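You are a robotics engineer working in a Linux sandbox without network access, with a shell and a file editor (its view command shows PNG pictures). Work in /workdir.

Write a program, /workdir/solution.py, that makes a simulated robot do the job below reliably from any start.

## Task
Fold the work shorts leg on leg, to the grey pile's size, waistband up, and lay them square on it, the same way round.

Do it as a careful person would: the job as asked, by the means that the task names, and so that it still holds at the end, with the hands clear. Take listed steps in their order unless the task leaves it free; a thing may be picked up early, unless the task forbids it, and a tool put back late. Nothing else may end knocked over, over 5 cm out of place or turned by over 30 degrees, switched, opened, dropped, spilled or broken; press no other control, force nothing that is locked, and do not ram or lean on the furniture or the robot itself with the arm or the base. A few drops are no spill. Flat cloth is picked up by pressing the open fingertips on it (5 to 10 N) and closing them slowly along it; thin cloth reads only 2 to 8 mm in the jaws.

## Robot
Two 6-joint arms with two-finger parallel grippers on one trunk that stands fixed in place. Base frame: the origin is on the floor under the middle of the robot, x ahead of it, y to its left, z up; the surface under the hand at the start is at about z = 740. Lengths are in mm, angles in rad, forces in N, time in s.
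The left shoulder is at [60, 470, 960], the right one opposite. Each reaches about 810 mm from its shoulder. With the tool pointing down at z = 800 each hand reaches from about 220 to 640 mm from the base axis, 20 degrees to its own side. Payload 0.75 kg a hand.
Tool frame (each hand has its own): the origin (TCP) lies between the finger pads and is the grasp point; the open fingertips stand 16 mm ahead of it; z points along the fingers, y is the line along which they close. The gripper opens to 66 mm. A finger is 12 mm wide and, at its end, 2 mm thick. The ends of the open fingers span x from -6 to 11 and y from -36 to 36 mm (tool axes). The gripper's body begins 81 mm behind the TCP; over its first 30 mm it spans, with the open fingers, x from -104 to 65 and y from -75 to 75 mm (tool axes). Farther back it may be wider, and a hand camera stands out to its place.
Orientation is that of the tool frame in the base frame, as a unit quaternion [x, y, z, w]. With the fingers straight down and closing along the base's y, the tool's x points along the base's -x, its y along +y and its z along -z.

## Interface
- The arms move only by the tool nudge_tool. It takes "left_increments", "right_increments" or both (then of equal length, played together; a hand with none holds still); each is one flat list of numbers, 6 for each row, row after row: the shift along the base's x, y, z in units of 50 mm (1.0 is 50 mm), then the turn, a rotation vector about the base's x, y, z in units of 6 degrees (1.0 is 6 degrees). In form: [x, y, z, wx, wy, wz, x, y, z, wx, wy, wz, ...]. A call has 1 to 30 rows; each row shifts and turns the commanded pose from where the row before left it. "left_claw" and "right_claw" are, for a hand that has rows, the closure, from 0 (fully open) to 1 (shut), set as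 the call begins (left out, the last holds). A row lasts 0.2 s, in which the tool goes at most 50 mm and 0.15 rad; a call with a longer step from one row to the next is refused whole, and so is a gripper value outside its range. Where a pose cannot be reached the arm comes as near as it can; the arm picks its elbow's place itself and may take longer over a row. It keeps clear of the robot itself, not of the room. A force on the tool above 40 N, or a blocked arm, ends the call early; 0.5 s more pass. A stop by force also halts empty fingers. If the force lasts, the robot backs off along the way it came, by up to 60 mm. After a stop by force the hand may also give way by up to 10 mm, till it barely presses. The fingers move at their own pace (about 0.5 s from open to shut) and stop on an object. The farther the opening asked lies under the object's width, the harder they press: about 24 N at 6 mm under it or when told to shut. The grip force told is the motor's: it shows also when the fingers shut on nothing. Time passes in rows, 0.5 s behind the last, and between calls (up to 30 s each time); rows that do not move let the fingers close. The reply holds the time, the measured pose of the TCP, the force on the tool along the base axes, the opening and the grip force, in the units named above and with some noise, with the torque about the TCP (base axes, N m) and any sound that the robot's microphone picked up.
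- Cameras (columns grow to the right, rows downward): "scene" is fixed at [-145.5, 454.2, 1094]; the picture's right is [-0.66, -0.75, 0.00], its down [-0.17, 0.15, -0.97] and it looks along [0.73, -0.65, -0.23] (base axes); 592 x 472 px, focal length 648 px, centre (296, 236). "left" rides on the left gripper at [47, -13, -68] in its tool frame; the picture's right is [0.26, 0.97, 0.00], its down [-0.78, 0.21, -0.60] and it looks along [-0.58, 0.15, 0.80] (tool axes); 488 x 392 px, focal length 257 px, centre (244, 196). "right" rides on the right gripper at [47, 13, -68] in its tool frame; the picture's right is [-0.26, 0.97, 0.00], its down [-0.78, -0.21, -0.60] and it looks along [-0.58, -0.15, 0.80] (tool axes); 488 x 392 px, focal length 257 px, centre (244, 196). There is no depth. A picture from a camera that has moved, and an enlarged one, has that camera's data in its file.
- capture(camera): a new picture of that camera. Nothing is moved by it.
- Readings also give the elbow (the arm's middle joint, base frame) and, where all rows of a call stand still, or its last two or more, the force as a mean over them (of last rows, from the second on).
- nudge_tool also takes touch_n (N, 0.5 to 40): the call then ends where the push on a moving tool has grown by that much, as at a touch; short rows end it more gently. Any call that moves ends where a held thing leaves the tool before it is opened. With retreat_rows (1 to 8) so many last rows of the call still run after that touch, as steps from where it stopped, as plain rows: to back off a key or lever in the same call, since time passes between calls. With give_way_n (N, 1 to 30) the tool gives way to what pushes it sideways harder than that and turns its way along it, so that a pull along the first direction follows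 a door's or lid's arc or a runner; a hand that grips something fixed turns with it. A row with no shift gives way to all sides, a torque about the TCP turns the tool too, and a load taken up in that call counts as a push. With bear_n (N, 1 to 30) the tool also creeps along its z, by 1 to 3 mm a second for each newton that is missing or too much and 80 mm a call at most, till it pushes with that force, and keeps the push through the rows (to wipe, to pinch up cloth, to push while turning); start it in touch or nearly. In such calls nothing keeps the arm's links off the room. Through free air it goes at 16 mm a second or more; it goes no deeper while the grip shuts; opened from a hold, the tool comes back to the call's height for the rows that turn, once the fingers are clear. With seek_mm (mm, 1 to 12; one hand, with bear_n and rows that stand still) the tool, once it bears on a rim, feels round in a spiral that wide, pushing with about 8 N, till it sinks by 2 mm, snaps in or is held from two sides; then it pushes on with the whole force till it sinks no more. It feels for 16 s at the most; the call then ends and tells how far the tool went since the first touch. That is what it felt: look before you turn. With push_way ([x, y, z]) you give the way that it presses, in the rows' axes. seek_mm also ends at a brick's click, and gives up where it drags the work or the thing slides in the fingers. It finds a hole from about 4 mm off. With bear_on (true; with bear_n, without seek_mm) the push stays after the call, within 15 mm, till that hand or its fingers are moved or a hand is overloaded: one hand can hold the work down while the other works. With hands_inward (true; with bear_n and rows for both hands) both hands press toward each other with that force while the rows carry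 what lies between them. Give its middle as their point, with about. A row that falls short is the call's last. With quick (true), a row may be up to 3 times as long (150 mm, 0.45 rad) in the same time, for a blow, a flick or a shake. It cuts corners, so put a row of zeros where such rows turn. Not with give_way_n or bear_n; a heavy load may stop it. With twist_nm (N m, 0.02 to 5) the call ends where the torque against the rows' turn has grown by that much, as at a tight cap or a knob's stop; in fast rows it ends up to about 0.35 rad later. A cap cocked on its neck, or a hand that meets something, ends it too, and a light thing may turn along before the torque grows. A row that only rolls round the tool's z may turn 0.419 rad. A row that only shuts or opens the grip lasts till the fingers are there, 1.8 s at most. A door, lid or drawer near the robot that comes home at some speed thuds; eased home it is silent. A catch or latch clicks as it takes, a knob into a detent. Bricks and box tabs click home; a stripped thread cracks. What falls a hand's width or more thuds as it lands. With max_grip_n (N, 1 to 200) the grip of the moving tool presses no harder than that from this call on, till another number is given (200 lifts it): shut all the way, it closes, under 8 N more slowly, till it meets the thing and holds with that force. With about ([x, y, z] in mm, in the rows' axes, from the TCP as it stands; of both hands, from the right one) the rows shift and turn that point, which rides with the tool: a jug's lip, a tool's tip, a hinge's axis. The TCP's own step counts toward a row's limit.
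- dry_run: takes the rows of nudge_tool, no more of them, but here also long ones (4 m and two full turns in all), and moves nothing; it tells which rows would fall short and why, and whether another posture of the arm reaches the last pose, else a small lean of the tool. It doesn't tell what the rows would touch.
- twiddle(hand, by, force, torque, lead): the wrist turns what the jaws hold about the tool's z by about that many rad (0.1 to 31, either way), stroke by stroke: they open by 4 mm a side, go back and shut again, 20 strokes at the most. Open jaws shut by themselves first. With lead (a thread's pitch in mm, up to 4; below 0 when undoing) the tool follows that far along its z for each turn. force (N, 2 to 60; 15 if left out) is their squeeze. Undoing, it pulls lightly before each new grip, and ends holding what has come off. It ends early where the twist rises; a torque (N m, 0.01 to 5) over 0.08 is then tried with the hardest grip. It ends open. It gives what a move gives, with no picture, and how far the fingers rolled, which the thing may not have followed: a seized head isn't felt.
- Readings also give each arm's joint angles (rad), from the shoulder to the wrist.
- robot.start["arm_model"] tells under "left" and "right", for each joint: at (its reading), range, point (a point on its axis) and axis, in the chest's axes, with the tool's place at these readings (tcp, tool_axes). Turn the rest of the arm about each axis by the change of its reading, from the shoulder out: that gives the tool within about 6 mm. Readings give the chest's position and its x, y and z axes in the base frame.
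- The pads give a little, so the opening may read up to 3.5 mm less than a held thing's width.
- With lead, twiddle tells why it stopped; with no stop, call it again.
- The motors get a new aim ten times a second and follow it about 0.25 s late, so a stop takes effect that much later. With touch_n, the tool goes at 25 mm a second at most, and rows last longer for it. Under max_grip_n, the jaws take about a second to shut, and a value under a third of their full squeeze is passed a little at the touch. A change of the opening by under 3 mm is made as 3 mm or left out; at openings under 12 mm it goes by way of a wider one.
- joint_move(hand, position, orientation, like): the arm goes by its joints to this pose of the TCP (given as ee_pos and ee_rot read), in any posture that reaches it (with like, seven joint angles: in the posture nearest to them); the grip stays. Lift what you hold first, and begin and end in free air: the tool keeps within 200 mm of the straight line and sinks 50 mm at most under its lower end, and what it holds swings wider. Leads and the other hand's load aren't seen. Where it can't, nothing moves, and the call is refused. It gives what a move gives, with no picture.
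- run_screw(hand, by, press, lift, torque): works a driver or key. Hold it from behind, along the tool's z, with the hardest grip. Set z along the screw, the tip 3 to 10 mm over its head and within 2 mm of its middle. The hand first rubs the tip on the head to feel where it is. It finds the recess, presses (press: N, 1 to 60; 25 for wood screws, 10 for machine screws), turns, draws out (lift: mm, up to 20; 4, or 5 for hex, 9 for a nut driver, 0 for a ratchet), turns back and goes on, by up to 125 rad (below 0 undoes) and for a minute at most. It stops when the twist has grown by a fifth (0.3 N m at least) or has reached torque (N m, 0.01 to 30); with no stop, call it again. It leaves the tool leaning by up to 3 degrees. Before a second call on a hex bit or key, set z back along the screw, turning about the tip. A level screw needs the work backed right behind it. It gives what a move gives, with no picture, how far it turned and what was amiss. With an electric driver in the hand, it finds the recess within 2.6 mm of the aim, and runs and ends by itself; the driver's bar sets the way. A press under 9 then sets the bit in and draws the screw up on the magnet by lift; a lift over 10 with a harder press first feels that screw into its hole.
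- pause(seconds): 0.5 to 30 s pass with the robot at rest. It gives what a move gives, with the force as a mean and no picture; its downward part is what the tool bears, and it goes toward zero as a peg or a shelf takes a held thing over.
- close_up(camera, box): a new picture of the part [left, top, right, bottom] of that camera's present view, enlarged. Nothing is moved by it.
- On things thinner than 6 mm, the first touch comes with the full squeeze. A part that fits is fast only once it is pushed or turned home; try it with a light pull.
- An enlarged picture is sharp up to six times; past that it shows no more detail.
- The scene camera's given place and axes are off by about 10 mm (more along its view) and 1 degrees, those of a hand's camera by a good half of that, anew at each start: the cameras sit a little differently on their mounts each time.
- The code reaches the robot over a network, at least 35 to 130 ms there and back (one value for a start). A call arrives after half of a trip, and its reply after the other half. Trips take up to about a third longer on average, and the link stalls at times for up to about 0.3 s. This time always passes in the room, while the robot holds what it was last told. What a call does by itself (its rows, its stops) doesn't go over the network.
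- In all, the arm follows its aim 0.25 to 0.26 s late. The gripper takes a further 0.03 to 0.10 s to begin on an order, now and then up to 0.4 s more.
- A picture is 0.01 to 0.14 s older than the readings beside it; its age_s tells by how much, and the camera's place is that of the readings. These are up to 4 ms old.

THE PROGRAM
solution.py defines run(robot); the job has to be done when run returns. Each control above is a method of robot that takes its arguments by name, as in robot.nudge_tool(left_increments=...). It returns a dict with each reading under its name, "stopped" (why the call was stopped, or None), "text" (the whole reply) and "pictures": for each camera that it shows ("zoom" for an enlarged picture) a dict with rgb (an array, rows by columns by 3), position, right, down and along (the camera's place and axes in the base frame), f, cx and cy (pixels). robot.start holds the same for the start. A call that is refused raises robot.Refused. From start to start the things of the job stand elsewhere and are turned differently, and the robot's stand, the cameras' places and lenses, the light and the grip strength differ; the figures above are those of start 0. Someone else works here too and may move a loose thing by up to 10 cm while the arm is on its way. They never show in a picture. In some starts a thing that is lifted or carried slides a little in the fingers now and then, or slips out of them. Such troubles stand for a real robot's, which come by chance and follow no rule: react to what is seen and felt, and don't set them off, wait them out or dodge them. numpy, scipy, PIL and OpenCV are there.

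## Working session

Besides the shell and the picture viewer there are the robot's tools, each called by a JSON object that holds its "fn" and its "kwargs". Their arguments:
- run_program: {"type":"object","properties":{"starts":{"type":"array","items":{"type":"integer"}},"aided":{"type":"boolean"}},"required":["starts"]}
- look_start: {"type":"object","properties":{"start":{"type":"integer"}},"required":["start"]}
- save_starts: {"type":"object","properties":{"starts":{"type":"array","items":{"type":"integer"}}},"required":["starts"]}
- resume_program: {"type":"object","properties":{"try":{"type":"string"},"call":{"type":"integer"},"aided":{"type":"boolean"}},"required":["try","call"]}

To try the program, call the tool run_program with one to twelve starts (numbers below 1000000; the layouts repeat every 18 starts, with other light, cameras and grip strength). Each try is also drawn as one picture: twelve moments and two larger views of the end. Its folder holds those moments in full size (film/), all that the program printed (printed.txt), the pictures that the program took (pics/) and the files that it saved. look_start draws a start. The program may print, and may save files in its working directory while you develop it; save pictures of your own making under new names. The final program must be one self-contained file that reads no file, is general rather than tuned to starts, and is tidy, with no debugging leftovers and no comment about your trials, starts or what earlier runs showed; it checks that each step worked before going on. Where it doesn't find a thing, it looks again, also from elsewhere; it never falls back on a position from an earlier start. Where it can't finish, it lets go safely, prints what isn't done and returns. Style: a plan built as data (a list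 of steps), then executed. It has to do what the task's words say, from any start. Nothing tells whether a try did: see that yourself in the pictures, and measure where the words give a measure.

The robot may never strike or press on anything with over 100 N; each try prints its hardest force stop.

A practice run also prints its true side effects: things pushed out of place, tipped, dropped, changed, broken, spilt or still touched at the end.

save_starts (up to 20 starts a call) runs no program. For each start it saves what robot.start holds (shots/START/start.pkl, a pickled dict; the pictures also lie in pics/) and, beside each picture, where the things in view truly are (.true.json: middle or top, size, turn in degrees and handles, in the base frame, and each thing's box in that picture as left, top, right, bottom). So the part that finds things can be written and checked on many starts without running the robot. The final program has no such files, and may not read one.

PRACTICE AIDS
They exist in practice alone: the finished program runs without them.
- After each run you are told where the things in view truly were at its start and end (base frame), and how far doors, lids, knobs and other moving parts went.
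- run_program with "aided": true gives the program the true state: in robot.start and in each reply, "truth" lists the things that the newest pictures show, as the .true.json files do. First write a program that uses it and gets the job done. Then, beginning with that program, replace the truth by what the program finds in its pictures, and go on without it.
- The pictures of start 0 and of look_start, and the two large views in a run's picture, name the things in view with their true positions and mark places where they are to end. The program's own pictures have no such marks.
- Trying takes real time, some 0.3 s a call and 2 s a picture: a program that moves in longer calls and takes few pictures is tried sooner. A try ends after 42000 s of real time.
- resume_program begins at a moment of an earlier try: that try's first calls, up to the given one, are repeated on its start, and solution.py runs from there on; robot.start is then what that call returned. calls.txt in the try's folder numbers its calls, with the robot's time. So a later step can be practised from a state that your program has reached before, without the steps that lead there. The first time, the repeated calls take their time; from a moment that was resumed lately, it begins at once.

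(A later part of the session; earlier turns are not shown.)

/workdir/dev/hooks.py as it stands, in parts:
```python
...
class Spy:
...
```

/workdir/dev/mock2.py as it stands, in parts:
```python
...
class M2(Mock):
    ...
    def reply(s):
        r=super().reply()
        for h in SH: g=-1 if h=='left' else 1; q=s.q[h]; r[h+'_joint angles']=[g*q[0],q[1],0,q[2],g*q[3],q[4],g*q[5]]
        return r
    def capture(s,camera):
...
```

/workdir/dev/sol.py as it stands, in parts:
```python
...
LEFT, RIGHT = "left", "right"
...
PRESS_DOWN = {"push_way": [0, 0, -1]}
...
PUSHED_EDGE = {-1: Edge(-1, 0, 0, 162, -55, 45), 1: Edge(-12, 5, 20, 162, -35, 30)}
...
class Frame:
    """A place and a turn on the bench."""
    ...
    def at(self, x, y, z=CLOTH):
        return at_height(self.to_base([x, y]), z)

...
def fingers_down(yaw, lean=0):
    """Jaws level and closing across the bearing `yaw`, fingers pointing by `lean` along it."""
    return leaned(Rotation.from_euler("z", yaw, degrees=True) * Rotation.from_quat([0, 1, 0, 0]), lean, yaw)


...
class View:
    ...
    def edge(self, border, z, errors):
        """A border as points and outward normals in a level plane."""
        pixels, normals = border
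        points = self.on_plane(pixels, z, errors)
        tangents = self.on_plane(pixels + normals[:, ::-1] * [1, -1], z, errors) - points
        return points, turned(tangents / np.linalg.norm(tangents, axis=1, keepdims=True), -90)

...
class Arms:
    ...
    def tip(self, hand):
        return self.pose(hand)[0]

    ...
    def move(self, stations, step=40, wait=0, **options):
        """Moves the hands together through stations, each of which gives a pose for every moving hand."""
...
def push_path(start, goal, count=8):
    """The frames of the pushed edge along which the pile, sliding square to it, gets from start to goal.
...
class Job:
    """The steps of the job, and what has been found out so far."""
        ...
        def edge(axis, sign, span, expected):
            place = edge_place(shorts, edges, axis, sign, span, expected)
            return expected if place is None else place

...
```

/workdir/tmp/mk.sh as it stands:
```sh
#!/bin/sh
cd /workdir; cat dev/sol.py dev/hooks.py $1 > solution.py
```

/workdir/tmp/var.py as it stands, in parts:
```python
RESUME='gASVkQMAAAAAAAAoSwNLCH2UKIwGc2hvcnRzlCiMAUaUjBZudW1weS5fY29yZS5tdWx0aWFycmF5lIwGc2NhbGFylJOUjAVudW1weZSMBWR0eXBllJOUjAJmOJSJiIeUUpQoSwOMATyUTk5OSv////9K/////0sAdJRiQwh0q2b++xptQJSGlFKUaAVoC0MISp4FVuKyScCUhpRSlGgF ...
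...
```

View /workdir/tmp/m2.png

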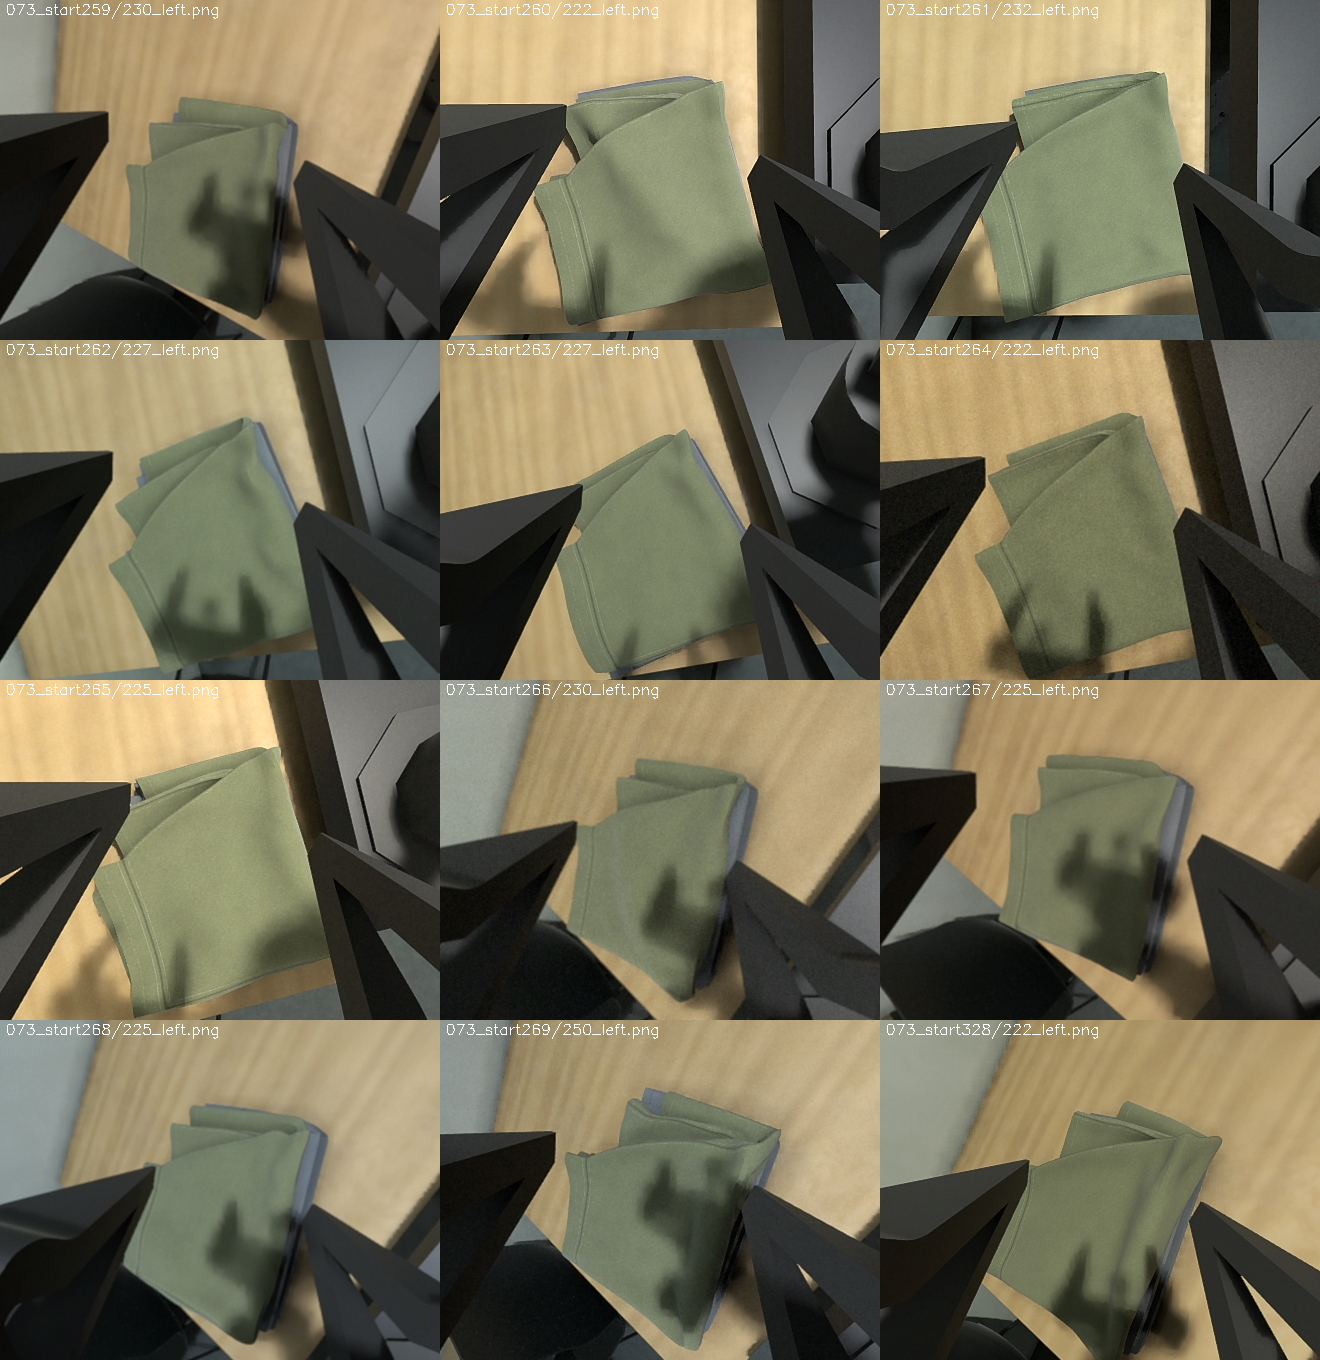

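```bash
cd /workdir && for d in runs/072_* runs/07[01]_* runs/069*; do echo "== $d $(grep -m1 START $d/log.txt | cut -c1-9)"; grep -E "BERTH|GRIPS|INPILE|PICKED" $d/log.txt | tail -6 | cut -c1-220; grep LOCATED $d/log.txt | grep grey | tail -1; done
```

```text
== runs/072_start246 START 1 {
   PICKED [5.6]
   PICKED [7.6, 6.7]
   GRIPS {'left': -36.0, 'right': np.float64(-225.52123966135488)} {'right': np.float64(-12.0), 'left': np.float64(0.0)}
   INPILE the shorts corners [[115, -177], [165, -155], [178, 123], [92, 92]] own [[115, -177], [147, -157], [154, -78], [185, -58]] neck [170, 118] top 1060.0
   INPILE END corners [[-125, -125], [91, -130], [128, 157], [-123, 149]] own [[27, -155], [91, -130], [122, -48], [132, -27]] neck [127, 152] top 821.0
   INPILE END corners [[-125, -125], [92, -131], [129, 158], [-122, 149]] own [[27, -154], [92, -131], [123, -47], [134, -26]] neck [128, 152] top 821.0
   LOCATED grey (399,142,3.9) guess (396,142,3.0)
== runs/072_start247 START 0 {
   PICKED [5.0]
   PICKED [6.7, 5.5]
   GRIPS {'left': -36.0, 'right': np.float64(-232.5319781600139)} {'right': np.float64(-10.0), 'left': np.float64(0.0)}
   INPILE the shorts corners [[132, -166], [181, -141], [192, 135], [85, 112]] own [[132, -166], [160, -132], [164, -35], [198, -67]] neck [198, 128] top 1067.0
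   INPILE END corners [[-119, -118], [86, -140], [129, 162], [-112, 158]] own [[86, -140], [116, -95], [139, -5], [139, -36]] neck [131, 157] top 812.0
   INPILE END corners [[-119, -119], [87, -140], [130, 161], [-109, 158]] own [[87, -140], [117, -94], [141, -5], [139, -37]] neck [133, 157] top 812.0
   LOCATED grey (392,139,5.8) guess (392,138,5.0)
== runs/072_start248 START 16 
   PICKED [4.6]
   PICKED [6.6, 8.5]
   GRIPS {'left': -36.0, 'right': np.float64(-223.4867301968981)} {'right': np.float64(-10.0), 'left': np.float64(2.0)}
   INPILE the shorts corners [[121, -174], [161, -157], [177, 131], [101, 93]] own [[121, -174], [157, -159], [150, -47], [198, -71]] neck [185, 124] top 1069.0
   INPILE END corners [[36, -162], [140, 147], [-120, 162], [-147, -109]] own [[36, -162], [62, -139], [134, -34], [134, -55]] neck [142, 142] top 805.0
   INPILE END corners [[-146, -110], [63, -138], [140, 149], [-121, 162]] own [[41, -155], [63, -138], [136, -33], [135, -54]] neck [142, 143] top 805.0
   LOCATED grey (413,147,-0.1) guess (406,148,-1.0)
== runs/072_start249 START 0 {
   PICKED [4.9]
   PICKED [5.9, 7.6]
   GRIPS {'left': -36.0, 'right': np.float64(-234.58454700468678)} {'right': np.float64(-12.0), 'left': np.float64(0.0)}
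   INPILE the shorts corners [[165, -149], [205, 114], [106, 93], [95, -184]] own [[95, -184], [141, -150], [151, -57], [195, -80]] neck [205, 114] top 1064.0
   INPILE END corners [[50, -164], [145, 153], [-115, 156], [-121, -131]] own [[50, -164], [91, -117], [136, -31], [146, -42]] neck [145, 153] top 806.0
   INPILE END corners [[-117, -134], [55, -160], [144, 155], [-115, 153]] own [[55, -160], [94, -117], [137, -29], [149, -40]] neck [144, 155] top 805.0
   LOCATED grey (408,160,-5.3) guess (408,162,-5.0)
== runs/072_start250 START 16 
   PICKED [4.8]
   PICKED [7.2, 7.0]
   GRIPS {'left': -36.0, 'right': np.float64(-227.69176188301677)} {'right': np.float64(-6.0), 'left': np.float64(0.0)}
   INPILE the shorts corners [[111, -176], [160, -148], [171, 131], [91, 96]] own [[111, -176], [143, -158], [142, -42], [190, -73]] neck [176, 122] top 1071.0
   INPILE END corners [[65, -133], [140, 142], [-118, 165], [-126, -129]] own [[28, -149], [68, -127], [123, -40], [128, -60]] neck [142, 136] top 820.0
   INPILE END corners [[-126, -129], [67, -134], [141, 142], [-117, 165]] own [[30, -149], [69, -127], [125, -40], [129, -60]] neck [143, 136] top 820.0
   LOCATED grey (410,161,-4.5) guess (408,162,-5.0)
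== runs/072_start251 START 15 
   PICKED [4.9]
   PICKED [8.3, 6.7]
   GRIPS {'left': -36.0, 'right': np.float64(-232.42603983728674)} {'right': np.float64(-20.0), 'left': np.float64(0.0)}
   INPILE the shorts corners [[94, -175], [165, -173], [216, 105], [82, 67]] own [[94, -175], [163, -175], [152, -72], [232, -63]] neck [198, 113] top 1055.0
   INPILE END corners [[96, -152], [140, 151], [-101, 155], [-132, -135]] own [[24, -165], [96, -152], [142, -46], [127, -19]] neck [140, 151] top 822.0
   INPILE END corners [[-131, -135], [96, -150], [140, 154], [-102, 157]] own [[23, -166], [96, -150], [143, -43], [130, -17]] neck [140, 154] top 821.0
   LOCATED grey (413,161,-4.4) guess (408,162,-5.0)
== runs/072_start252 START 16 
   PICKED [4.6]
   PICKED [6.6, 6.9]
   GRIPS {'left': -36.0, 'right': np.float64(-226.14669651668888)} {'right': np.float64(-10.0), 'left': np.float64(0.0)}
   INPILE the shorts corners [[160, -147], [183, 118], [109, 115], [86, -162]] own [[86, -162], [136, -145], [143, -50], [190, -75]] neck [183, 118] top 1068.0
   INPILE END corners [[70, -132], [142, 134], [-120, 155], [-129, -121]] own [[37, -149], [77, -125], [125, -42], [135, -60]] neck [142, 134] top 813.0
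   INPILE END corners [[-128, -121], [71, -133], [144, 132], [-118, 155]] own [[40, -149], [77, -127], [126, -45], [136, -61]] neck [144, 132] top 813.0
   LOCATED grey (408,155,-2.8) guess (405,157,-3.0)
== runs/072_start254 START 5 {
   PICKED [5.3]
   PICKED [5.9, 6.6]
   GRIPS {'left': -36.0, 'right': np.float64(-226.7489932610452)} {'right': np.float64(-10.0), 'left': np.float64(0.0)}
   INPILE the shorts corners [[168, -146], [176, 125], [102, 102], [107, -168]] own [[107, -168], [152, -149], [150, -63], [192, -69]] neck [176, 125] top 1061.0
   INPILE END corners [[106, -119], [141, 144], [-116, 154], [-114, -130]] own [[54, -157], [106, -119], [135, -43], [143, -45]] neck [141, 144] top 810.0
   INPILE END corners [[-113, -131], [107, -120], [142, 145], [-114, 155]] own [[56, -157], [107, -120], [138, -43], [145, -45]] neck [142, 145] top 810.0
   LOCATED grey (409,172,-9.2) guess (413,173,-9.0)
== runs/072_start257 START 4 {
   PICKED [5.0]
   PICKED [7.3, 7.3]
   GRIPS {'left': -36.0, 'right': np.float64(-226.7545170896561)} {'right': np.float64(-24.0), 'left': np.float64(0.0)}
   INPILE the shorts corners [[155, -157], [208, 137], [123, 104], [103, -176]] own [[103, -176], [135, -154], [157, -23], [200, -54]] neck [208, 137] top 1066.0
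   INPILE END corners [[64, -162], [129, 168], [-126, 150], [-134, -120]] own [[64, -162], [80, -133], [139, -7], [131, -35]] neck [130, 159] top 808.0
   INPILE END corners [[-132, -121], [64, -162], [129, 168], [-125, 149]] own [[64, -162], [80, -135], [140, -8], [133, -35]] neck [131, 159] top 808.0
   LOCATED grey (407,158,-2.9) guess (405,157,-3.0)
== runs/072_start258 START 4 {
   PICKED [5.7]
   PICKED [7.0, 7.6]
   GRIPS {'left': -36.0, 'right': np.float64(-235.04146128744944)} {'right': np.float64(-23.999999999999943), 'left': np.float64(2.0)}
   INPILE the shorts corners [[92, -180], [154, -156], [173, 123], [95, 91]] own [[92, -180], [131, -163], [148, -65], [193, -72]] neck [173, 123] top 1060.0
   INPILE END corners [[-132, -139], [76, -151], [128, 135], [-122, 147]] own [[39, -166], [76, -151], [112, -59], [120, -59]] neck [128, 135] top 817.0
   INPILE END corners [[-131, -137], [77, -148], [127, 139], [-124, 148]] own [[41, -162], [77, -148], [113, -55], [120, -55]] neck [127, 139] top 817.0
   LOCATED grey (392,143,6.3) guess (392,138,5.0)
== runs/072_start292 START 3 {
   PICKED [5.5]
   PICKED [6.7, 6.5]
   GRIPS {'left': -36.0, 'right': np.float64(-229.96288631164683)} {'right': np.float64(-14.0), 'left': np.float64(0.0)}
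   INPILE the shorts corners [[164, -152], [189, 121], [103, 111], [130, -166]] own [[129, -165], [162, -143], [160, -62], [192, -75]] neck [189, 121] top 1063.0
   INPILE END corners [[73, -143], [146, 148], [-121, 152], [-127, -122]] own [[73, -143], [97, -115], [141, -39], [140, -46]] neck [146, 148] top 809.0
   INPILE END corners [[-128, -121], [72, -143], [147, 148], [-120, 152]] own [[72, -143], [96, -116], [142, -40], [140, -47]] neck [147, 148] top 808.0
   LOCATED grey (419,177,-15.4) guess (422,196,-17.0)
== runs/072_start310 START 4 {
   PICKED [5.0]
   PICKED [6.5, 5.7]
   GRIPS {'left': -36.0, 'right': np.float64(-232.0086729226946)} {'right': np.float64(-18.000000000000057), 'left': np.float64(0.0)}
   INPILE the shorts corners [[178, -138], [206, 127], [98, 115], [125, -164]] own [[125, -164], [164, -132], [171, -46], [204, -65]] neck [206, 127] top 1066.0
   INPILE END corners [[70, -147], [142, 153], [-125, 148], [-127, -120]] own [[70, -147], [109, -105], [146, -27], [145, -41]] neck [142, 152] top 807.0
   INPILE END corners [[-127, -120], [70, -146], [144, 152], [-124, 149]] own [[70, -146], [109, -105], [147, -28], [145, -42]] neck [143, 151] top 806.0
   LOCATED grey (427,185,-14.7) guess (422,196,-17.0)
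== runs/070_start256 
== runs/071_start238 
== runs/069_start229 grep: runs/070_start256/log.txt: No such file or directory
grep: runs/070_start256/log.txt: No such file or directory
grep: runs/070_start256/log.txt: No such file or directory
grep: runs/071_start238/log.txt: No such file or directory
grep: runs/071_start238/log.txt: No such file or directory
grep: runs/071_start238/log.txt: No such file or directory
grep: runs/069_start229/log.txt: No such file or directory
grep: runs/069_start229/log.txt: No such file or directory
grep: runs/069_start229/log.txt: No such file or directory
```

```bash
cd /workdir && cat tmp/lay.py; cat tmp/res.sh; cat tmp/rel.sh; cat tmp/e_rel.py | head -30; tail -60 runs/073_start328/calls.txt | cut -c1-160
```

```text
"""lay.py 'python overrides': builds solution.py that resumes any of the saved states at lay_on_pile"""
import sys,re,base64,glob,os
S={}
for d in glob.glob('/workdir/runs/05[68]_*')+glob.glob('/workdir/runs/0[7-9]*_*')+glob.glob('/workdir/runs/1*_*'):
    if not os.path.exists(d+'/state10.pkl') or not os.path.exists(d+'/state1.pkl'): continue
    L=open(d+'/log.txt').read(); n=int(re.search(r'STEP 10 lay_on_pile after call (\d+)',L)[1])
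    t=float([l for l in open(d+'/calls.txt') if l.startswith('%d '%n)][0].split()[1])
    w=re.search(r'PICKED \[(\S+), (\S+)\]',L[L.index('STEP 9'):].split('UNPINCH')[-1])
    S[os.path.basename(d)]=(n,t,float(w[1]),float(w[2]),base64.b64encode(open(d+'/state10.pkl','rb').read()).decode())
if len(sys.argv)<2: print({k:v[:4] for k,v in sorted(S.items())}); sys.exit()
src=open('/workdir/dev/sol.py').read()+'\nSTATES=%r\n'%S+'''
import pickle,base64
def look(robot):
    T={}
    for t in robot.capture(camera='scene').get('truth') or []: T[t['name'],t['centre'][2]<755]=t
    return T
def show(tag,T,P):
    t=T['work shorts',False]; p=P.to_local(np.array(t['corners']+t['own_corners']+[t['neck']])); r=lambda a:np.rint(a).astype(int).tolist()
    print(tag,'x',r([p[:,0].min(),p[:,0].max()]),'y',r([p[:,1].min(),p[:,1].max()]),'waist',r(p[6:8]),'neck',r(p[8]),'hem',r(p[4:6]),'top',t['top_z'])
def run(robot):
    s=robot.start; name=min(STATES,key=lambda k:abs(STATES[k][1]-s['time'])+abs(STATES[k][2]-s['left_width'])+abs(STATES[k][3]-s['right_width']))
    job=Job(robot); _,_,st,(job.arms.errors,job.arms.tints)=pickle.loads(base64.b64decode(STATES[name][4]))
    job.__dict__.update({a:Frame(*b[1:]) if isinstance(b,tuple) and b[0]=='F' else b for a,b in st.items()})
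    T=look(robot); p=T.get(('folded shorts',False)); P=Frame(*p['centre'][:2],p['yaw']+90) if p else job.pile
    hold=job.arms.hold
    def spy(hands,count,**k):
        if k.get('claw')==0.7: show(name+' held',look(robot),P)
        return hold(hands,count,**k)
    job.arms.hold=spy
    job.lay_on_pile(); show('free',look(robot),P); after(job,P)
def after(job,P): pass
'''+sys.argv[1]+'\n'
open('/workdir/solution.py','w').write(src)
#!/bin/sh
# res.sh RUNDIR STEP [extra python]: build a solution that resumes at that step
cd /workdir; echo "RESUME='$(base64 -w0 runs/$1/state$2.pkl)'" > tmp/var.py; echo "$3" >> tmp/var.py; tmp/mk.sh tmp/var.py; grep "STEP $2 " runs/$1/log.txt
#!/bin/sh
cd /workdir; cat dev/sol.py tmp/e_rel.py > solution.py; printf 'def release(arms,P):\n%s\n' "$1" >> solution.py; python3 -m py_compile solution.py

def look(robot):
    T={}
    for t in robot.capture(camera='scene').get('truth') or []: T[t['name'],t['centre'][2]<755]=t
    return T
def show(tag,T,P):
    t=T['work shorts',False]; p=P.to_local(np.array(t['corners']+t['own_corners']+[t['neck']])); r=lambda a:np.rint(a).astype(int).tolist()
    print(tag,'x',r([p[:,0].min(),p[:,0].max()]),'y',r([p[:,1].min(),p[:,1].max()]),'waist',r(p[6:8]),'neck',r(p[8]),'hem',r(p[4:6]),'top',t['top_z'])
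def run(robot):
    arms=Arms(robot); T=look(robot); p=T.get(('folded shorts',False)) or T['folded shorts',True]; P=Frame(*p['centre'][:2],p['yaw']+90)
    show('held',T,P)
    release(arms,P)
    arms.hold(HANDS,1,claw=0); show('free',look(robot),P)
def way(P,*pts): return [-P.ahead*b+UP*u for b,u in pts]
133 214.7 s joint_move
134 214.7 s capture
135 216.7 s joint_move
136 218.8 s joint_move
137 218.9 s capture
138 221.0 s joint_move
139 223.2 s joint_move
140 223.2 s capture
141 224.2 s nudge_tool
142 225.2 s nudge_tool
143 228.4 s nudge_tool
144 229.8 s nudge_tool
145 234.3 s nudge_tool
146 235.1 s nudge_tool
147 236.4 s nudge_tool
148 237.6 s nudge_tool
149 238.8 s nudge_tool
150 239.5 s nudge_tool
151 240.3 s nudge_tool
152 243.4 s nudge_tool
153 244.2 s nudge_tool
154 244.9 s nudge_tool
155 248.1 s nudge_tool
156 249.0 s nudge_tool
157 249.8 s nudge_tool
158 250.6 s nudge_tool
159 251.4 s nudge_tool
160 253.2 s nudge_tool
161 259.2 s nudge_tool
162 261.2 s nudge_tool
163 262.1 s nudge_tool
164 263.8 s nudge_tool
165 266.8 s nudge_tool
166 268.0 s nudge_tool
167 270.2 s joint_move
168 272.6 s joint_move
169 272.6 s capture
170 274.9 s joint_move
171 275.0 s capture
172 277.0 s joint_move
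173 278.1 s nudge_tool
174 279.0 s nudge_tool
175 281.4 s nudge_tool
176 287.8 s nudge_tool
177 289.3 s nudge_tool
178 291.1 s nudge_tool
179 293.6 s joint_move
180 293.6 s capture
181 296.0 s joint_move
182 297.0 s nudge_tool
183 298.0 s nudge_tool
184 300.3 s nudge_tool
185 306.7 s nudge_tool
186 308.1 s nudge_tool
187 309.9 s nudge_tool
188 312.3 s joint_move
189 312.3 s capture
190 313.5 s nudge_tool
191 315.4 s joint_move
192 316.2 s joint_move
```

```bash
cd /workdir && grep -l -i "force" runs/0[5-7]*/log.txt | head -20; for f in $(grep -l -i "force" runs/07*/log.txt runs/058*/log.txt runs/056*/log.txt); do echo == $f; grep -n -i -B7 -A3 "force" $f | cut -c1-200 | head -40; done | head -150
```

```text
runs/050_start144/log.txt
runs/050_start145/log.txt
runs/050_start146/log.txt
runs/050_start147/log.txt
runs/050_start148/log.txt
runs/050_start149/log.txt
runs/050_start150/log.txt
runs/050_start151/log.txt
runs/050_start152/log.txt
runs/050_start156/log.txt
runs/050_start158/log.txt
runs/050_start160/log.txt
runs/072_start247/log.txt
== runs/072_start247/log.txt
166-#130 t=201 j  l [339.3 494.1 842.2] F=[ 4.  0. -0.] w=65.7 g=0.1 
167-   SIGHT fetch_pile True 125 1.0 1.0
168-#132 t=202 n left_claw=0.0 l [345.1 496.7 791.9] F=[1. 0. 1.] w=65.7 g=0.0 
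169-#133 t=203 n  l [341.9 493.5 752.4] F=[ 0. -0.  1.] w=65.7 g=0.1 
170-   settled l want [341.8 494.5 752. ] err [ 0.1 -1.   0.4] [-0.1 -0.1  0.2]
171-   lowered True
172-#134 t=206 n bear_n=2 l [341.4 493.5 746.7] F=[0. 0. 1.] w=65.7 g=0.0 roll=-0.0 M=-0.12 
173:#135 t=208 n bear_n=2 l [343.9 466.2 744.7] F=[-0.  0. -0.] w=65.7 g=0.0 roll=0.0 M=0.11 stopped in row 7 (left hand): the force on the tool passed its limit at 40 N (the readings are from after t
174:#136 t=211 n bear_n=2 l [370.2 358.1 747.3] F=[ 2. -0. -1.] w=65.7 g=0.0 roll=0.0 M=-0.07 stopped in row 16 (left hand): the force on the tool passed its limit at 40 N (the readings are from after
175-#137 t=214 n bear_n=2 l [381.7 308.3 748.6] F=[-3.  5.  2.] w=65.8 g=0.5 roll=-0.1 M=0.21 
176-#138 t=215 n bear_n=2 l [382.6 301.2 748.1] F=[-2.  4.  3.] w=65.7 g=0.1 roll=0.1 M=0.05 
177-#139 t=216 n  l [375.7 309.8 853.8] F=[ 0.  1. -2.] w=65.7 g=0.1 
```

```bash
cd /workdir && cat runs/073_start328/pics/003_right.json; echo; python3 tmp/lay.py; cat dev/mock2.py | head -80
```

```text
{"position": [403.2, -57.7, 1137.0], "right": [0.3319, -0.9365, -0.1135], "down": [-0.9428, -0.3253, -0.0728], "along": [0.0312, 0.1312, -0.9909], "f": 257.4, "cx": 244.0, "cy": 196.0, "age_s": 0.101}
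{'056_start216': (160, 257.0, 6.1, 7.6), '056_start217': (156, 234.9, 6.7, 7.5), '056_start219': (154, 235.9, 6.9, 5.6), '056_start220': (159, 254.9, 6.3, 6.6), '056_start221': (158, 251.1, 6.3, 6.9), '056_start222': (189, 292.4, 6.2, 7.1), '056_start223': (154, 237.8, 7.0, 6.8), '056_start224': (153, 239.7, 6.7, 5.9), '056_start228': (150, 240.3, 6.7, 6.2), '056_start229': (163, 240.6, 7.0, 6.8), '056_start232': (152, 245.5, 6.6, 6.6), '056_start233': (152, 230.6, 6.4, 7.2), '058_start238': (153, 231.7, 7.5, 6.6), '058_start256': (158, 238.5, 7.0, 6.7), '058_start274': (160, 248.5, 6.3, 7.8), '072_start246': (159, 241.3, 7.6, 6.7), '072_start247': (162, 250.2, 6.7, 5.5), '072_start248': (155, 240.4, 6.6, 8.5), '072_start249': (155, 241.6, 5.9, 7.6), '072_start250': (154, 240.9, 7.2, 7.0), '072_start251': (153, 236.9, 8.3, 6.7), '072_start252': (160, 252.5, 6.6, 6.9), '072_start254': (157, 241.1, 5.9, 6.6), '072_start257': (157, 248.3, 7.3, 7.3), '072_start258': (164, 250.5, 7.0, 7.6), '072_start292': (158, 250.7, 6.7, 6.5), '072_start310': (157, 242.1, 6.5, 5.7)}
"""kinematic stand-in with flat synthetic pictures: python3 dev/mock2.py start.."""
import sys,os; sys.path.insert(0,'/workdir/dev')
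from mock import *
import cv2
EXTRA={1:(393,475,-87),2:(434,474,-89),3:(353,539,-94),5:(403,530,-87),8:(341,488,-87),16:(422,450,-87)}
class M2(Mock):
    def __init__(s,k,m):
        super().__init__(k); s.m=m; t=[t for t in s.truth if t['name']=='work shorts'][0]; o=np.mean(t['own_corners'][:2],0); s.o=o
        P=base.PILE.get(k) or EXTRA[k]; s.pile=m.Frame(P[0],P[1],P[2]+90); s.green=m.Frame(o[0],o[1],0).to_base(m.OPEN_OUTLINE)
        for h in SH: s.q[h]=m.read_joints(h,s.start)
    def reply(s):
        r=super().reply()
        for h in SH: g=-1 if h=='left' else 1; q=s.q[h]; r[h+'_joint angles']=[g*q[0],q[1],0,q[2],g*q[3],q[4],g*q[5]]
        return r
    def capture(s,camera):
        r=s.reply(); m=s.m
        if camera=='scene': return r
        p,R=s.p[camera]; off,mt=m.camera_mount(camera); c=p+R.apply(off+m.TIP); A=R.as_matrix()@mt
        U,V=np.meshgrid(np.arange(488)+.5,np.arange(392)+.5); D=np.stack([(U-244)/257,(V-196)/257,U*0+1],-1)@A.T; im=np.zeros((392,488,3),'u1')+np.array([110,115,125],'u1')
        for poly,z,col in (([(s.o[0]-38,-900),(s.o[0]+630,-900),(s.o[0]+630,720+s.o[1]),(s.o[0]-38,720+s.o[1])],740,(190,155,105)),(s.pile.to_base(m.PILE_OUTLINE),762,(100,108,118)),(s.green,getattr(s,'gz',744),(100,115,85))):
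            X=c[:2]+D[...,:2]*((z-c[2])/np.minimum(D[...,2:],-1e-3)); T=cv2.fillPoly(np.zeros((2000,2000),'u1'),[np.rint(np.array(poly)+[500,1000]).astype('i4')],1)
            im[cv2.remap(T,(X[...,0]+500).astype('f4'),(X[...,1]+1000).astype('f4'),cv2.INTER_NEAREST)>0]=col
        F=cv2.fillPoly(np.zeros((392,488),'u1'),[np.array([(0,125),(145,131),(144,160),(40,392),(0,392)]),np.array([(333,175),(488,250),(488,392),(360,392),(320,198)])],1)>0
        im[F if camera=='left' else F[:,::-1]]=(22,22,24)
        r['pictures']={camera:dict(rgb=im,position=c,right=A[:,0],down=A[:,1],along=A[:,2],f=257.,cx=244.,cy=196.)}; return r
    def nudge_tool(s,**a):
        if a.get('bear_n') and not any(np.any(a.get(h+'_increments',[0])) for h in SH):
            for h in SH:
                if h+'_increments' in a: p,R=s.p[h]; s.p[h]=(p+[0,0,744-(p+R.apply([0,0,16]))[2]],R)
        return super().nudge_tool(**a)
os.chdir('/workdir/tmp')
for k in sys.argv[1:]:
    sp=importlib.util.spec_from_file_location('sol','/workdir/solution.py'); m=importlib.util.module_from_spec(sp); sp.loader.exec_module(m)
    if os.path.exists('log.txt'): os.remove('log.txt')
    print('start',k); r=M2(int(k),m)
    def after(cls,name,f): m.spy_on(cls,name,f)
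    def pulled(_,j):
        hem=j.arms.tip('right'); d=m.unit(r.o[:2]+[480,0]-hem[:2]); r.green=m.Frame.through((480,0),hem[:2]+d*(323-1.17*(hem[2]-980)),m.bearing(d)).to_base(m.OPEN_OUTLINE)
    after(m.Job,'lift_hem',pulled)
    E=dict(left=400,right=400,n=0)
    def narrow(h,y):
        if 70<y<110 and h=='left': E['left']=245
        elif y==165: E['n']+=1; E['left']=240 if os.environ.get('RETRY') and E['n']==1 else 220; E['right']=275
        else: E[h]=400
        r.green=m.Frame(*r.o[:2],0).to_base([(x,np.clip(y,-E['right'],E['left'])) for x,y in m.OPEN_OUTLINE])
    after(m.Job,'slide_leg',lambda _,j,h,y,d,*a,**k:narrow(h,y))
    loc=m.Arms.locate
    def locate(s,h,shape,guess,**kw):
        if shape is m.HALVED_SHORTS: r.green=guess.to_base(np.minimum(m.HALVED_OUTLINE,[452,0]))
        if shape is m.FOLDED_SHORTS: r.green=r.pile.to_base(m.FOLDED_OUTLINE); r.gz=788
        return loc(s,h,shape,guess,**kw)
    m.Arms.locate=locate
    after(m.Job,'push',lambda _,j,fr,of:setattr(r,'pile',m.Frame(*fr[-1].origin,fr[-1].angle+12*(fr[-1].origin[1]>fr[0].origin[1])))); after(m.Job,'lay_on_pile',lambda _,j:setattr(r,'green',r.green*0))
    m.run(r); print('  time',round(r.t),'calls',r.n)
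    for l in open('log.txt'):
        if l.startswith(('FAIL','CRASH','   BERTH')) or os.environ.get('V') and not l.startswith(('#','   TRUTH','   settled')): print(l.rstrip()[:200])
        if l.startswith('CRASH'): os.system('tail -12 log.txt')
os.system('rm -f caps.jsonl state*.pkl')
```

```bash
cd /workdir && for f in $(grep -l "passed its limit" runs/0[4-7]*/log.txt); do echo == $f $(grep -m1 BERTH $f); awk '/^STEP/{s=$3} /PUSH/{p=$0} /passed its limit/{print s, substr($0,1,125)}' $f; done | tail -70; sed -n 155,200p runs/072_start247/log.txt | cut -c1-170
```

```text
== runs/042_start103/log.txt BERTH (348,490,0.4) (389,134,8.0)
fetch_pile #122 t=183 n bear_n=2 l [342.4 412.1 744.8] F=[-1. -2.  1.] w=65.8 g=0.2 roll=-0.3 M=0.14 stopped in row 12 (left hand): the 
== runs/046_start114/log.txt BERTH (323,618,2.9) (389,134,8.0)
fetch_pile #130 t=189 n bear_n=2 l [347.9 394.7 742.7] F=[ 1.  0. -1.] w=66.1 g=0.0 roll=-0.2 M=0.06 stopped in row 11 (left hand): the 
== runs/046_start120/log.txt BERTH (374,438,-4.4) (389,134,8.0)
fetch_pile #121 t=194 n bear_n=2 l [349.8 364.8 743.4] F=[1. 1. 0.] w=65.8 g=0.1 roll=0.2 M=0.06 stopped in row 15 (left hand): the forc
fetch_pile #122 t=196 n bear_n=2 l [351.1 356.6 743.2] F=[ 2. -3.  0.] w=65.8 g=0.3 roll=0.0 M=0.01 stopped in row 4 (left hand): the fo
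== runs/046_start121/log.txt BERTH (347,488,0.5) (389,134,8.0)
fetch_pile #123 t=191 n bear_n=2 l [333.  473.5 745.3] F=[-2.  0.  1.] w=65.9 g=0.0 roll=1.2 M=0.08 stopped in row 6 (left hand): the fo
fetch_pile #124 t=192 n bear_n=2 l [342.2 441.9 744.9] F=[-0. -1. -1.] w=65.9 g=0.5 roll=1.5 M=0.07 stopped in row 6 (left hand): the fo
== runs/047_start137/log.txt BERTH (364,506,-0.3) (389,134,8.0)
fetch_pile #126 t=194 n bear_n=2 l [372.3 319.8 743.2] F=[ 1. -1.  0.] w=66.1 g=0.1 roll=-0.5 M=0.00 stopped in row 19 (left hand): the 
== runs/047_start139/log.txt BERTH (346,490,0.5) (389,134,8.0)
fetch_pile #123 t=187 n bear_n=2 l [311.7 534.1 742.9] F=[-1.  0.  0.] w=65.9 g=0.1 roll=0.3 M=0.08 stopped in row 15 (left hand): the f
fetch_pile #124 t=188 n bear_n=2 l [315.  524.4 744.1] F=[-0.  0. -0.] w=65.9 g=0.1 roll=0.7 M=0.00 stopped in row 4 (left hand): the fo
== runs/072_start247/log.txt BERTH (348,490,0.2) (389,134,8.0)
fetch_pile #135 t=208 n bear_n=2 l [343.9 466.2 744.7] F=[-0.  0. -0.] w=65.7 g=0.0 roll=0.0 M=0.11 stopped in row 7 (left hand): the fo
fetch_pile #136 t=211 n bear_n=2 l [370.2 358.1 747.3] F=[ 2. -0. -1.] w=65.7 g=0.0 roll=0.0 M=-0.07 stopped in row 16 (left hand): the 
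#124 t=187 n  l [326.4 675.9 751.3] F=[0. 0. 1.] w=65.7 g=0.0 
   settled l want [328.6 676.7 752. ] err [-2.1 -0.8 -0.7] [-0.4  0.   0. ]
   lowered True
#125 t=190 n bear_n=2 l [326.6 676.2 744.3] F=[ 1. -0.  2.] w=65.7 g=0.0 roll=-0.1 M=-0.06 
#126 t=195 n bear_n=2 l [319.  473.4 741.5] F=[0. 2. 2.] w=65.7 g=0.2 roll=0.0 M=0.02 
#127 t=197 n  l [313.8 488.7 847.9] F=[ 0. -0. -3.] w=65.7 g=0.1 
   PUSH (348,492,-0.6) (362,313,8.1) [-26. -21. -17. -12.  -7.]
#128 t=199 j  l [ 357.9  332.6 1037.9] F=[-2.  2. -1.] w=65.7 g=0.1 
   fit grey 529 (368,312,10.5) 0.63
   LOCATED grey (368,312,10.5) guess (362,313,8.1)
   TRUTH  [[430, -409, 745], [426, -391, 741], [775, -67, 742], [791, -90, 750]] neck [696.0, 79.0, 758.0] top 761.0 open 0.51 piles [(361.0, 312.0, 12.0), (354.0, 318.0,
#130 t=201 j  l [339.3 494.1 842.2] F=[ 4.  0. -0.] w=65.7 g=0.1 
   SIGHT fetch_pile True 125 1.0 1.0
#132 t=202 n left_claw=0.0 l [345.1 496.7 791.9] F=[1. 0. 1.] w=65.7 g=0.0 
#133 t=203 n  l [341.9 493.5 752.4] F=[ 0. -0.  1.] w=65.7 g=0.1 
   settled l want [341.8 494.5 752. ] err [ 0.1 -1.   0.4] [-0.1 -0.1  0.2]
   lowered True
#134 t=206 n bear_n=2 l [341.4 493.5 746.7] F=[0. 0. 1.] w=65.7 g=0.0 roll=-0.0 M=-0.12 
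#135 t=208 n bear_n=2 l [343.9 466.2 744.7] F=[-0.  0. -0.] w=65.7 g=0.0 roll=0.0 M=0.11 stopped in row 7 (left hand): the force on the tool passed its limit at 40 N (the
#136 t=211 n bear_n=2 l [370.2 358.1 747.3] F=[ 2. -0. -1.] w=65.7 g=0.0 roll=0.0 M=-0.07 stopped in row 16 (left hand): the force on the tool passed its limit at 40 N (t
#137 t=214 n bear_n=2 l [381.7 308.3 748.6] F=[-3.  5.  2.] w=65.8 g=0.5 roll=-0.1 M=0.21 
#138 t=215 n bear_n=2 l [382.6 301.2 748.1] F=[-2.  4.  3.] w=65.7 g=0.1 roll=0.1 M=0.05 
#139 t=216 n  l [375.7 309.8 853.8] F=[ 0.  1. -2.] w=65.7 g=0.1 
   PUSH (368,312,9.5) (392,138,5.0) [ 2.  4.  5.  7.  9. 10. 12. 14. 15.]
#140 t=219 j  l [ 323.2  197.9 1040.3] F=[ 2.  0. -0.] w=65.7 g=0.0 
   fit grey 572 (392,139,5.8) 0.71
   LOCATED grey (392,139,5.8) guess (392,138,5.0)
   TRUTH  [[430, -409, 745], [426, -391, 741], [775, -67, 742], [791, -90, 750]] neck [696.0, 79.0, 758.0] top 761.0 open 0.51 piles [(388.0, 138.0, 7.0), (382.0, 145.0, 
STEP 9 pinch_fold_line after call 141
#142 t=221 j  l [330.5 468.5 995.7] F=[ 1. -0.  1.] w=65.7 g=0.1 
#143 t=224 j  r [ 555.5 -158.6 1032.5] F=[-3. -2. -1.] w=65.6 g=0.0 
   fit green 861 (282,-129,26.2) 0.92
   LOCATED green (282,-129,26.2) guess (283,-129,26.8)
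   TRUTH  [[430, -409, 745], [426, -391, 741], [775, -67, 742], [791, -90, 750]] neck [696.0, 79.0, 758.0] top 761.0 open 0.51 piles [(388.0, 138.0, 7.0), (382.0, 145.0, 
   EDGE (0, 1, (-150, -20), 480.0) 472.4823711911697
   EDGE (1, 1, (np.float64(207.4823711911697), np.float64(297.4823711911697)), 0) -8.239071996082801
   EDGE (1, -1, (np.float64(187.4823711911697), np.float64(252.4823711911697)), -283) -280.7710501560967
#145 t=228 j  r [ 582.5 -247.8  845.9] F=[-7. -1. -0.] w=65.6 g=0.1 
#146 t=230 j  l [483.8 -71.6 842.1] F=[-4.  4.  1.] w=65.7 g=0.1 
   SIGHT pinch_fold_line True 52 0.98 0.96
#148 t=231 n left_claw=0.0 l [490.7 -75.7 796. ] F=[-6.  5.  1.] w=65.7 g=0.1 r [ 585.7 -247.7  799.2] F=[ 1. -0.  0.] w=65.6 g=0.0 
#149 t=232 n  l [492.4 -77.8 763.9] F=[-1.  1.  2.] w=65.7 g=0.1 r [ 584.  -247.2  756.4] F=[-3. -0.  1.] w=65.6 g=0.0 
#150 t=233 n  l [490.1 -74.3 756.5] F=[ 2. -2. -0.] w=65.7 g=0.0 r [ 586.  -247.1  758.3] F=[-6. -0.  2.] w=65.6 g=0.0 
#151 t=234 n  l [489.6 -74.3 756.1] F=[-2.  2.  0.] w=65.7 g=0.0 
#152 t=234 n  l [488.8 -73.7 755.6] F=[ 2. -1.  0.] w=65.7 g=0.0 
#153 t=235 n  l [488.3 -74.  757.8] F=[-2.  2. -0.] w=65.7 g=0.1 
```

```bash
cd /workdir && for s in 260 261 265; do echo == $s; cat runs/073_start$s/printed.txt; grep -i -n "stop\|force" runs/073_start$s/calls.txt; done; sed -n 1,12p runs/073_start260/calls.txt; ls runs/073_start265/film
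```

```text
== 260
== 261
Not done: the shorts lie on the pile, but not square within its edges.
== 265
1 1.6 s joint_move
2 4.8 s joint_move
3 4.9 s capture
4 6.6 s joint_move
5 6.7 s capture
6 9.7 s joint_move
7 9.7 s capture
8 11.2 s joint_move
9 11.2 s capture
10 13.6 s joint_move
11 13.7 s capture
12 15.9 s joint_move
00_0s.png
01_21s.png
02_51s.png
03_69s.png
04_85s.png
05_101s.png
06_133s.png
07_161s.png
08_190s.png
09_226s.png
10_285s.png
11_320s.png
```

```bash
cd /workdir && cat > tmp/e_stop.py <<'E'
def run(robot):
    import base64
    spy=Spy(robot); job=Job(spy); CUR.update(spy=spy,job=job,step='x')
    first,k,st,(job.arms.errors,job.arms.tints)=pickle.loads(base64.b64decode(RESUME))
    A=job.arms
    frames,offsets=push_path(Frame(368,312,9.5),Frame(392,138,5.0)); edge=PUSHED_EDGE[-1]; way=-1
    along = np.clip((offsets.min() + offsets.max()) / 2 - 5, edge.least, edge.most)
    z=A.tip(LEFT)[2]
    st=[{LEFT:(f.at(along,162,z),fingers_down(f.angle-90,0))} for f in frames]
    print(A.tip(LEFT),A.reply['left_joint angles'])
    for i in range(4):
        gaps=[np.linalg.norm(s[LEFT][0]-A.tip(LEFT)) for s in st]
        ok=A.move(st if i==0 else st[np.argmin(gaps)+1:] or st[-1:],step=9,wait=2,bear_n=2,**PRESS_DOWN)
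        print(A.tip(LEFT),A.reply['text'])
        spy.capture(camera='left'); spy.capture(camera='scene')
        if ok: break
E
echo "RESUME='$(base64 -w0 runs/072_start247/state8.pkl)'" > tmp/var.py; cat tmp/e_stop.py >> tmp/var.py; tmp/mk.sh tmp/var.py; sed -n 130,137p runs/072_start247/calls.txt
```

```text
130 201.2 s joint_move
131 201.2 s capture
132 202.2 s nudge_tool
133 203.2 s nudge_tool
134 205.6 s nudge_tool
135 207.5 s nudge_tool
136 211.1 s nudge_tool
137 213.5 s nudge_tool
```

{"fn": "resume_program", "kwargs": {"try": "072_start247", "call": 134, "aided": true}}

```text
start 247: the program ran to its end; ended at 212 s after 3 calls; force stops 0; side effects: shorts pile was pushed out of place; shorts pile is still touched; picture: runs/074_start247/film.png
truly, at the start (base frame, mm): work shorts middle [423.0, 0.0, 743.0], its own corners (two of the hem, then the upper outer ends) [[185.0, -317.0, 746.0], [185.0, 317.0, 746.0], [665.0, 198.0, 747.0], [664.0, -195.0, 750.0]], the middle of its top edge [665.0, 0.0, 743.0], 100% lying open; folded shorts middle [336.0, 491.0, 764.0], turned -88.0 degrees; folded shorts middle [329.0, 496.0, 748.0], turned -91.0 degrees
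truly, at the end (base frame, mm): work shorts middle [549.0, -142.0, 745.0], its own corners (two of the hem, then the upper outer ends) [[430.0, -409.0, 745.0], [426.0, -391.0, 741.0], [775.0, -67.0, 742.0], [791.0, -90.0, 750.0]], the middle of its top edge [696.0, 79.0, 758.0], 51% lying open; folded shorts middle [380.0, 147.0, 747.0], turned -83.0 degrees; folded shorts middle [386.0, 139.0, 764.0], turned -82.0 degrees; scrap tray middle [280.0, -420.0, 756.0], turned -90.0 degrees; worn gear middle [305.0, -560.0, 782.0], turned -90.0 degrees; ratchet cover middle [305.0, -573.0, 780.0], turned -90.0 degrees; worn pawl middle [305.0, -592.0, 778.0], turned -90.0 degrees; new gear middle [500.0, -530.0, 765.0], turned -70.0 degrees; new pawl middle [469.0, -619.0, 761.0], turned -55.0 degrees
[341.2 493.5 746.7] [-0.119, 0.295, 0.0, 2.386, 0.052, 0.515, -1.518]
[381.5 304.1 748.5] time: 211.9
left_ee_pos: [370.7, 315.8, 763.2]
left_ee_rot: [0.663, 0.748, -0.02, -0.026]
left_wrist_force: [-3.0, 2.0, 1.4]
left_mean force: [-2.37, 3.31, 2.3]
left_moment: [-0.06, -0.11, 0.08]
left_width: 65.7
left_gripper_force: 0.0
left_joint angles: [0.449, 0.445, 0.0, 2.068, 0.037, 0.691, -1.031]
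left_elbow: [224.9, 391.0, 1205.0]
right_ee_pos: [336.4, -401.4, 1007.6]
right_ee_rot: [-0.034, 0.999, -0.029, 0.009]
right_wrist_force: [1.3, -0.5, -0.3]
right_mean force: [0.74, 0.19, -0.22]
right_moment: [0.0, 0.02, -0.01]
right_width: 65.6
right_gripper_force: 0.1
right_joint angles: [0.286, -0.229, 0.0, 1.997, -0.063, 1.374, 0.23]
right_elbow: [50.1, -473.0, 1266.1]
left joints allow a turn about the tool's z of: [1.92, -4.014]
chest position: [0.1, -0.0, 960.0]
chest axes: [[1.0, 0.0, 0.0], [0.0, 1.0, 0.0], [0.0, 0.0, 1.0]]
```

```bash
cd /workdir && cp dev/sol.py solution.py; for s in 328 269 266 260 261; do echo == $s; ls runs/073_start$s/pics/*.png | xargs -n1 basename | tr '\n' ' '; echo; done; sed -n 160,215p runs/073_start269/calls.txt | tr '\n' ';'; ls shots | tr '\n' ' '
```

```text
== 328
000_left.png 000_right.png 000_scene.png 003_right.png 006_right.png 008_right.png 010_right.png 013_right.png 016_left.png 019_left.png 021_left.png 023_left.png 026_left.png 028_left.png 031_left.png 033_left.png 042_left.png 070_left.png 075_left.png 110_right.png 112_right.png 115_right.png 129_right.png 132_left.png 134_left.png 137_left.png 148_left.png 150_left.png 160_left.png 163_right.png 167_right.png 199_left.png 201_left.png 212_left.png 222_left.png 
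== 269
000_left.png 000_right.png 000_scene.png 003_right.png 006_right.png 008_right.png 010_right.png 013_right.png 016_left.png 019_left.png 021_left.png 024_left.png 026_left.png 029_left.png 031_left.png 043_left.png 072_left.png 077_left.png 115_right.png 117_right.png 120_right.png 134_right.png 137_left.png 139_left.png 142_left.png 150_left.png 152_left.png 162_left.png 165_right.png 168_right.png 191_right.png 194_right.png 228_left.png 230_left.png 241_left.png 250_left.png 
== 266
000_left.png 000_right.png 000_scene.png 004_right.png 006_right.png 009_right.png 011_right.png 013_right.png 017_left.png 019_left.png 022_left.png 024_left.png 027_left.png 029_left.png 032_left.png 034_left.png 044_left.png 073_left.png 079_left.png 116_right.png 118_right.png 120_right.png 135_right.png 137_right.png 140_left.png 143_left.png 145_left.png 154_left.png 156_left.png 166_left.png 169_right.png 171_right.png 175_right.png 205_left.png 207_left.png 221_left.png 230_left.png 
== 260
000_left.png 000_right.png 000_scene.png 003_right.png 006_right.png 008_right.png 010_right.png 013_right.png 016_left.png 019_left.png 021_left.png 023_left.png 026_left.png 028_left.png 031_left.png 033_left.png 042_left.png 070_left.png 076_left.png 113_right.png 115_right.png 117_right.png 132_right.png 135_left.png 137_left.png 140_left.png 150_left.png 152_left.png 162_left.png 165_right.png 169_right.png 199_left.png 212_left.png 222_left.png 
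== 261
000_left.png 000_right.png 000_scene.png 004_right.png 006_right.png 009_right.png 011_right.png 013_right.png 017_left.png 019_left.png 022_left.png 024_left.png 027_left.png 029_left.png 032_left.png 034_left.png 043_left.png 072_left.png 079_left.png 118_right.png 120_right.png 122_right.png 139_right.png 142_left.png 145_left.png 147_left.png 156_left.png 158_left.png 167_left.png 171_right.png 173_right.png 176_right.png 209_left.png 222_left.png 232_left.png 
160 264.1 s joint_move;161 266.4 s joint_move;162 266.5 s capture;163 267.5 s nudge_tool;164 268.5 s nudge_tool;165 269.4 s nudge_tool;166 270.2 s nudge_tool;167 273.4 s nudge_tool;168 274.8 s nudge_tool;169 279.3 s nudge_tool;170 280.1 s nudge_tool;171 280.9 s nudge_tool;172 282.1 s nudge_tool;173 283.3 s nudge_tool;174 284.2 s nudge_tool;175 285.0 s nudge_tool;176 288.1 s nudge_tool;177 288.9 s nudge_tool;178 290.2 s nudge_tool;179 293.9 s nudge_tool;180 294.7 s nudge_tool;181 295.6 s nudge_tool;182 297.4 s nudge_tool;183 303.7 s nudge_tool;184 305.5 s nudge_tool;185 306.3 s nudge_tool;186 307.2 s nudge_tool;187 313.5 s nudge_tool;188 316.7 s nudge_tool;189 318.2 s nudge_tool;190 320.2 s joint_move;191 322.7 s joint_move;192 322.8 s capture;193 324.7 s joint_move;194 324.9 s capture;195 326.9 s joint_move;196 327.9 s nudge_tool;197 328.9 s nudge_tool;198 331.3 s nudge_tool;199 337.7 s nudge_tool;200 339.1 s nudge_tool;201 340.6 s nudge_tool;202 342.4 s nudge_tool;203 345.1 s joint_move;204 345.2 s capture;205 347.9 s joint_move;206 348.9 s nudge_tool;207 350.0 s nudge_tool;208 352.4 s nudge_tool;209 358.8 s nudge_tool;210 360.7 s nudge_tool;211 363.0 s joint_move;212 363.1 s capture;213 364.4 s nudge_tool;214 366.5 s joint_move;215 367.3 s joint_move;0 1 10 11 12 13 14 15 16 17 2 3 4 5 5000 5001 5002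 5003 5004 5005 5006 5007 5008 5009 5010 5011 5012 5013 5014 5015 5016 5017 5018 5019 5020 5021 5022 5023 5024 5025 5026 5027 5028 5029 5030 5031 5032 5033 5034 5035 5036 5037 5038 5039 5040 5041 5042 5043 5044 5045 5046 5047 5048 5049 5050 5051 5052 5053 5054 5055 5056 5057 5058 5059 6 7 8 9 
```

{"fn": "save_starts", "kwargs": {"starts": [328,269,266,260,261]}}

```text
shots/328: start.pkl, pics/000_scene.true.json, pics/000_right.true.json, pics/000_left.true.json
shots/269: start.pkl, pics/000_scene.true.json, pics/000_right.true.json, pics/000_left.true.json
shots/266: start.pkl, pics/000_scene.true.json, pics/000_right.true.json, pics/000_left.true.json
shots/260: start.pkl, pics/000_scene.true.json, pics/000_right.true.json, pics/000_left.true.json
shots/261: start.pkl, pics/000_scene.true.json, pics/000_right.true.json, pics/000_left.true.json
```

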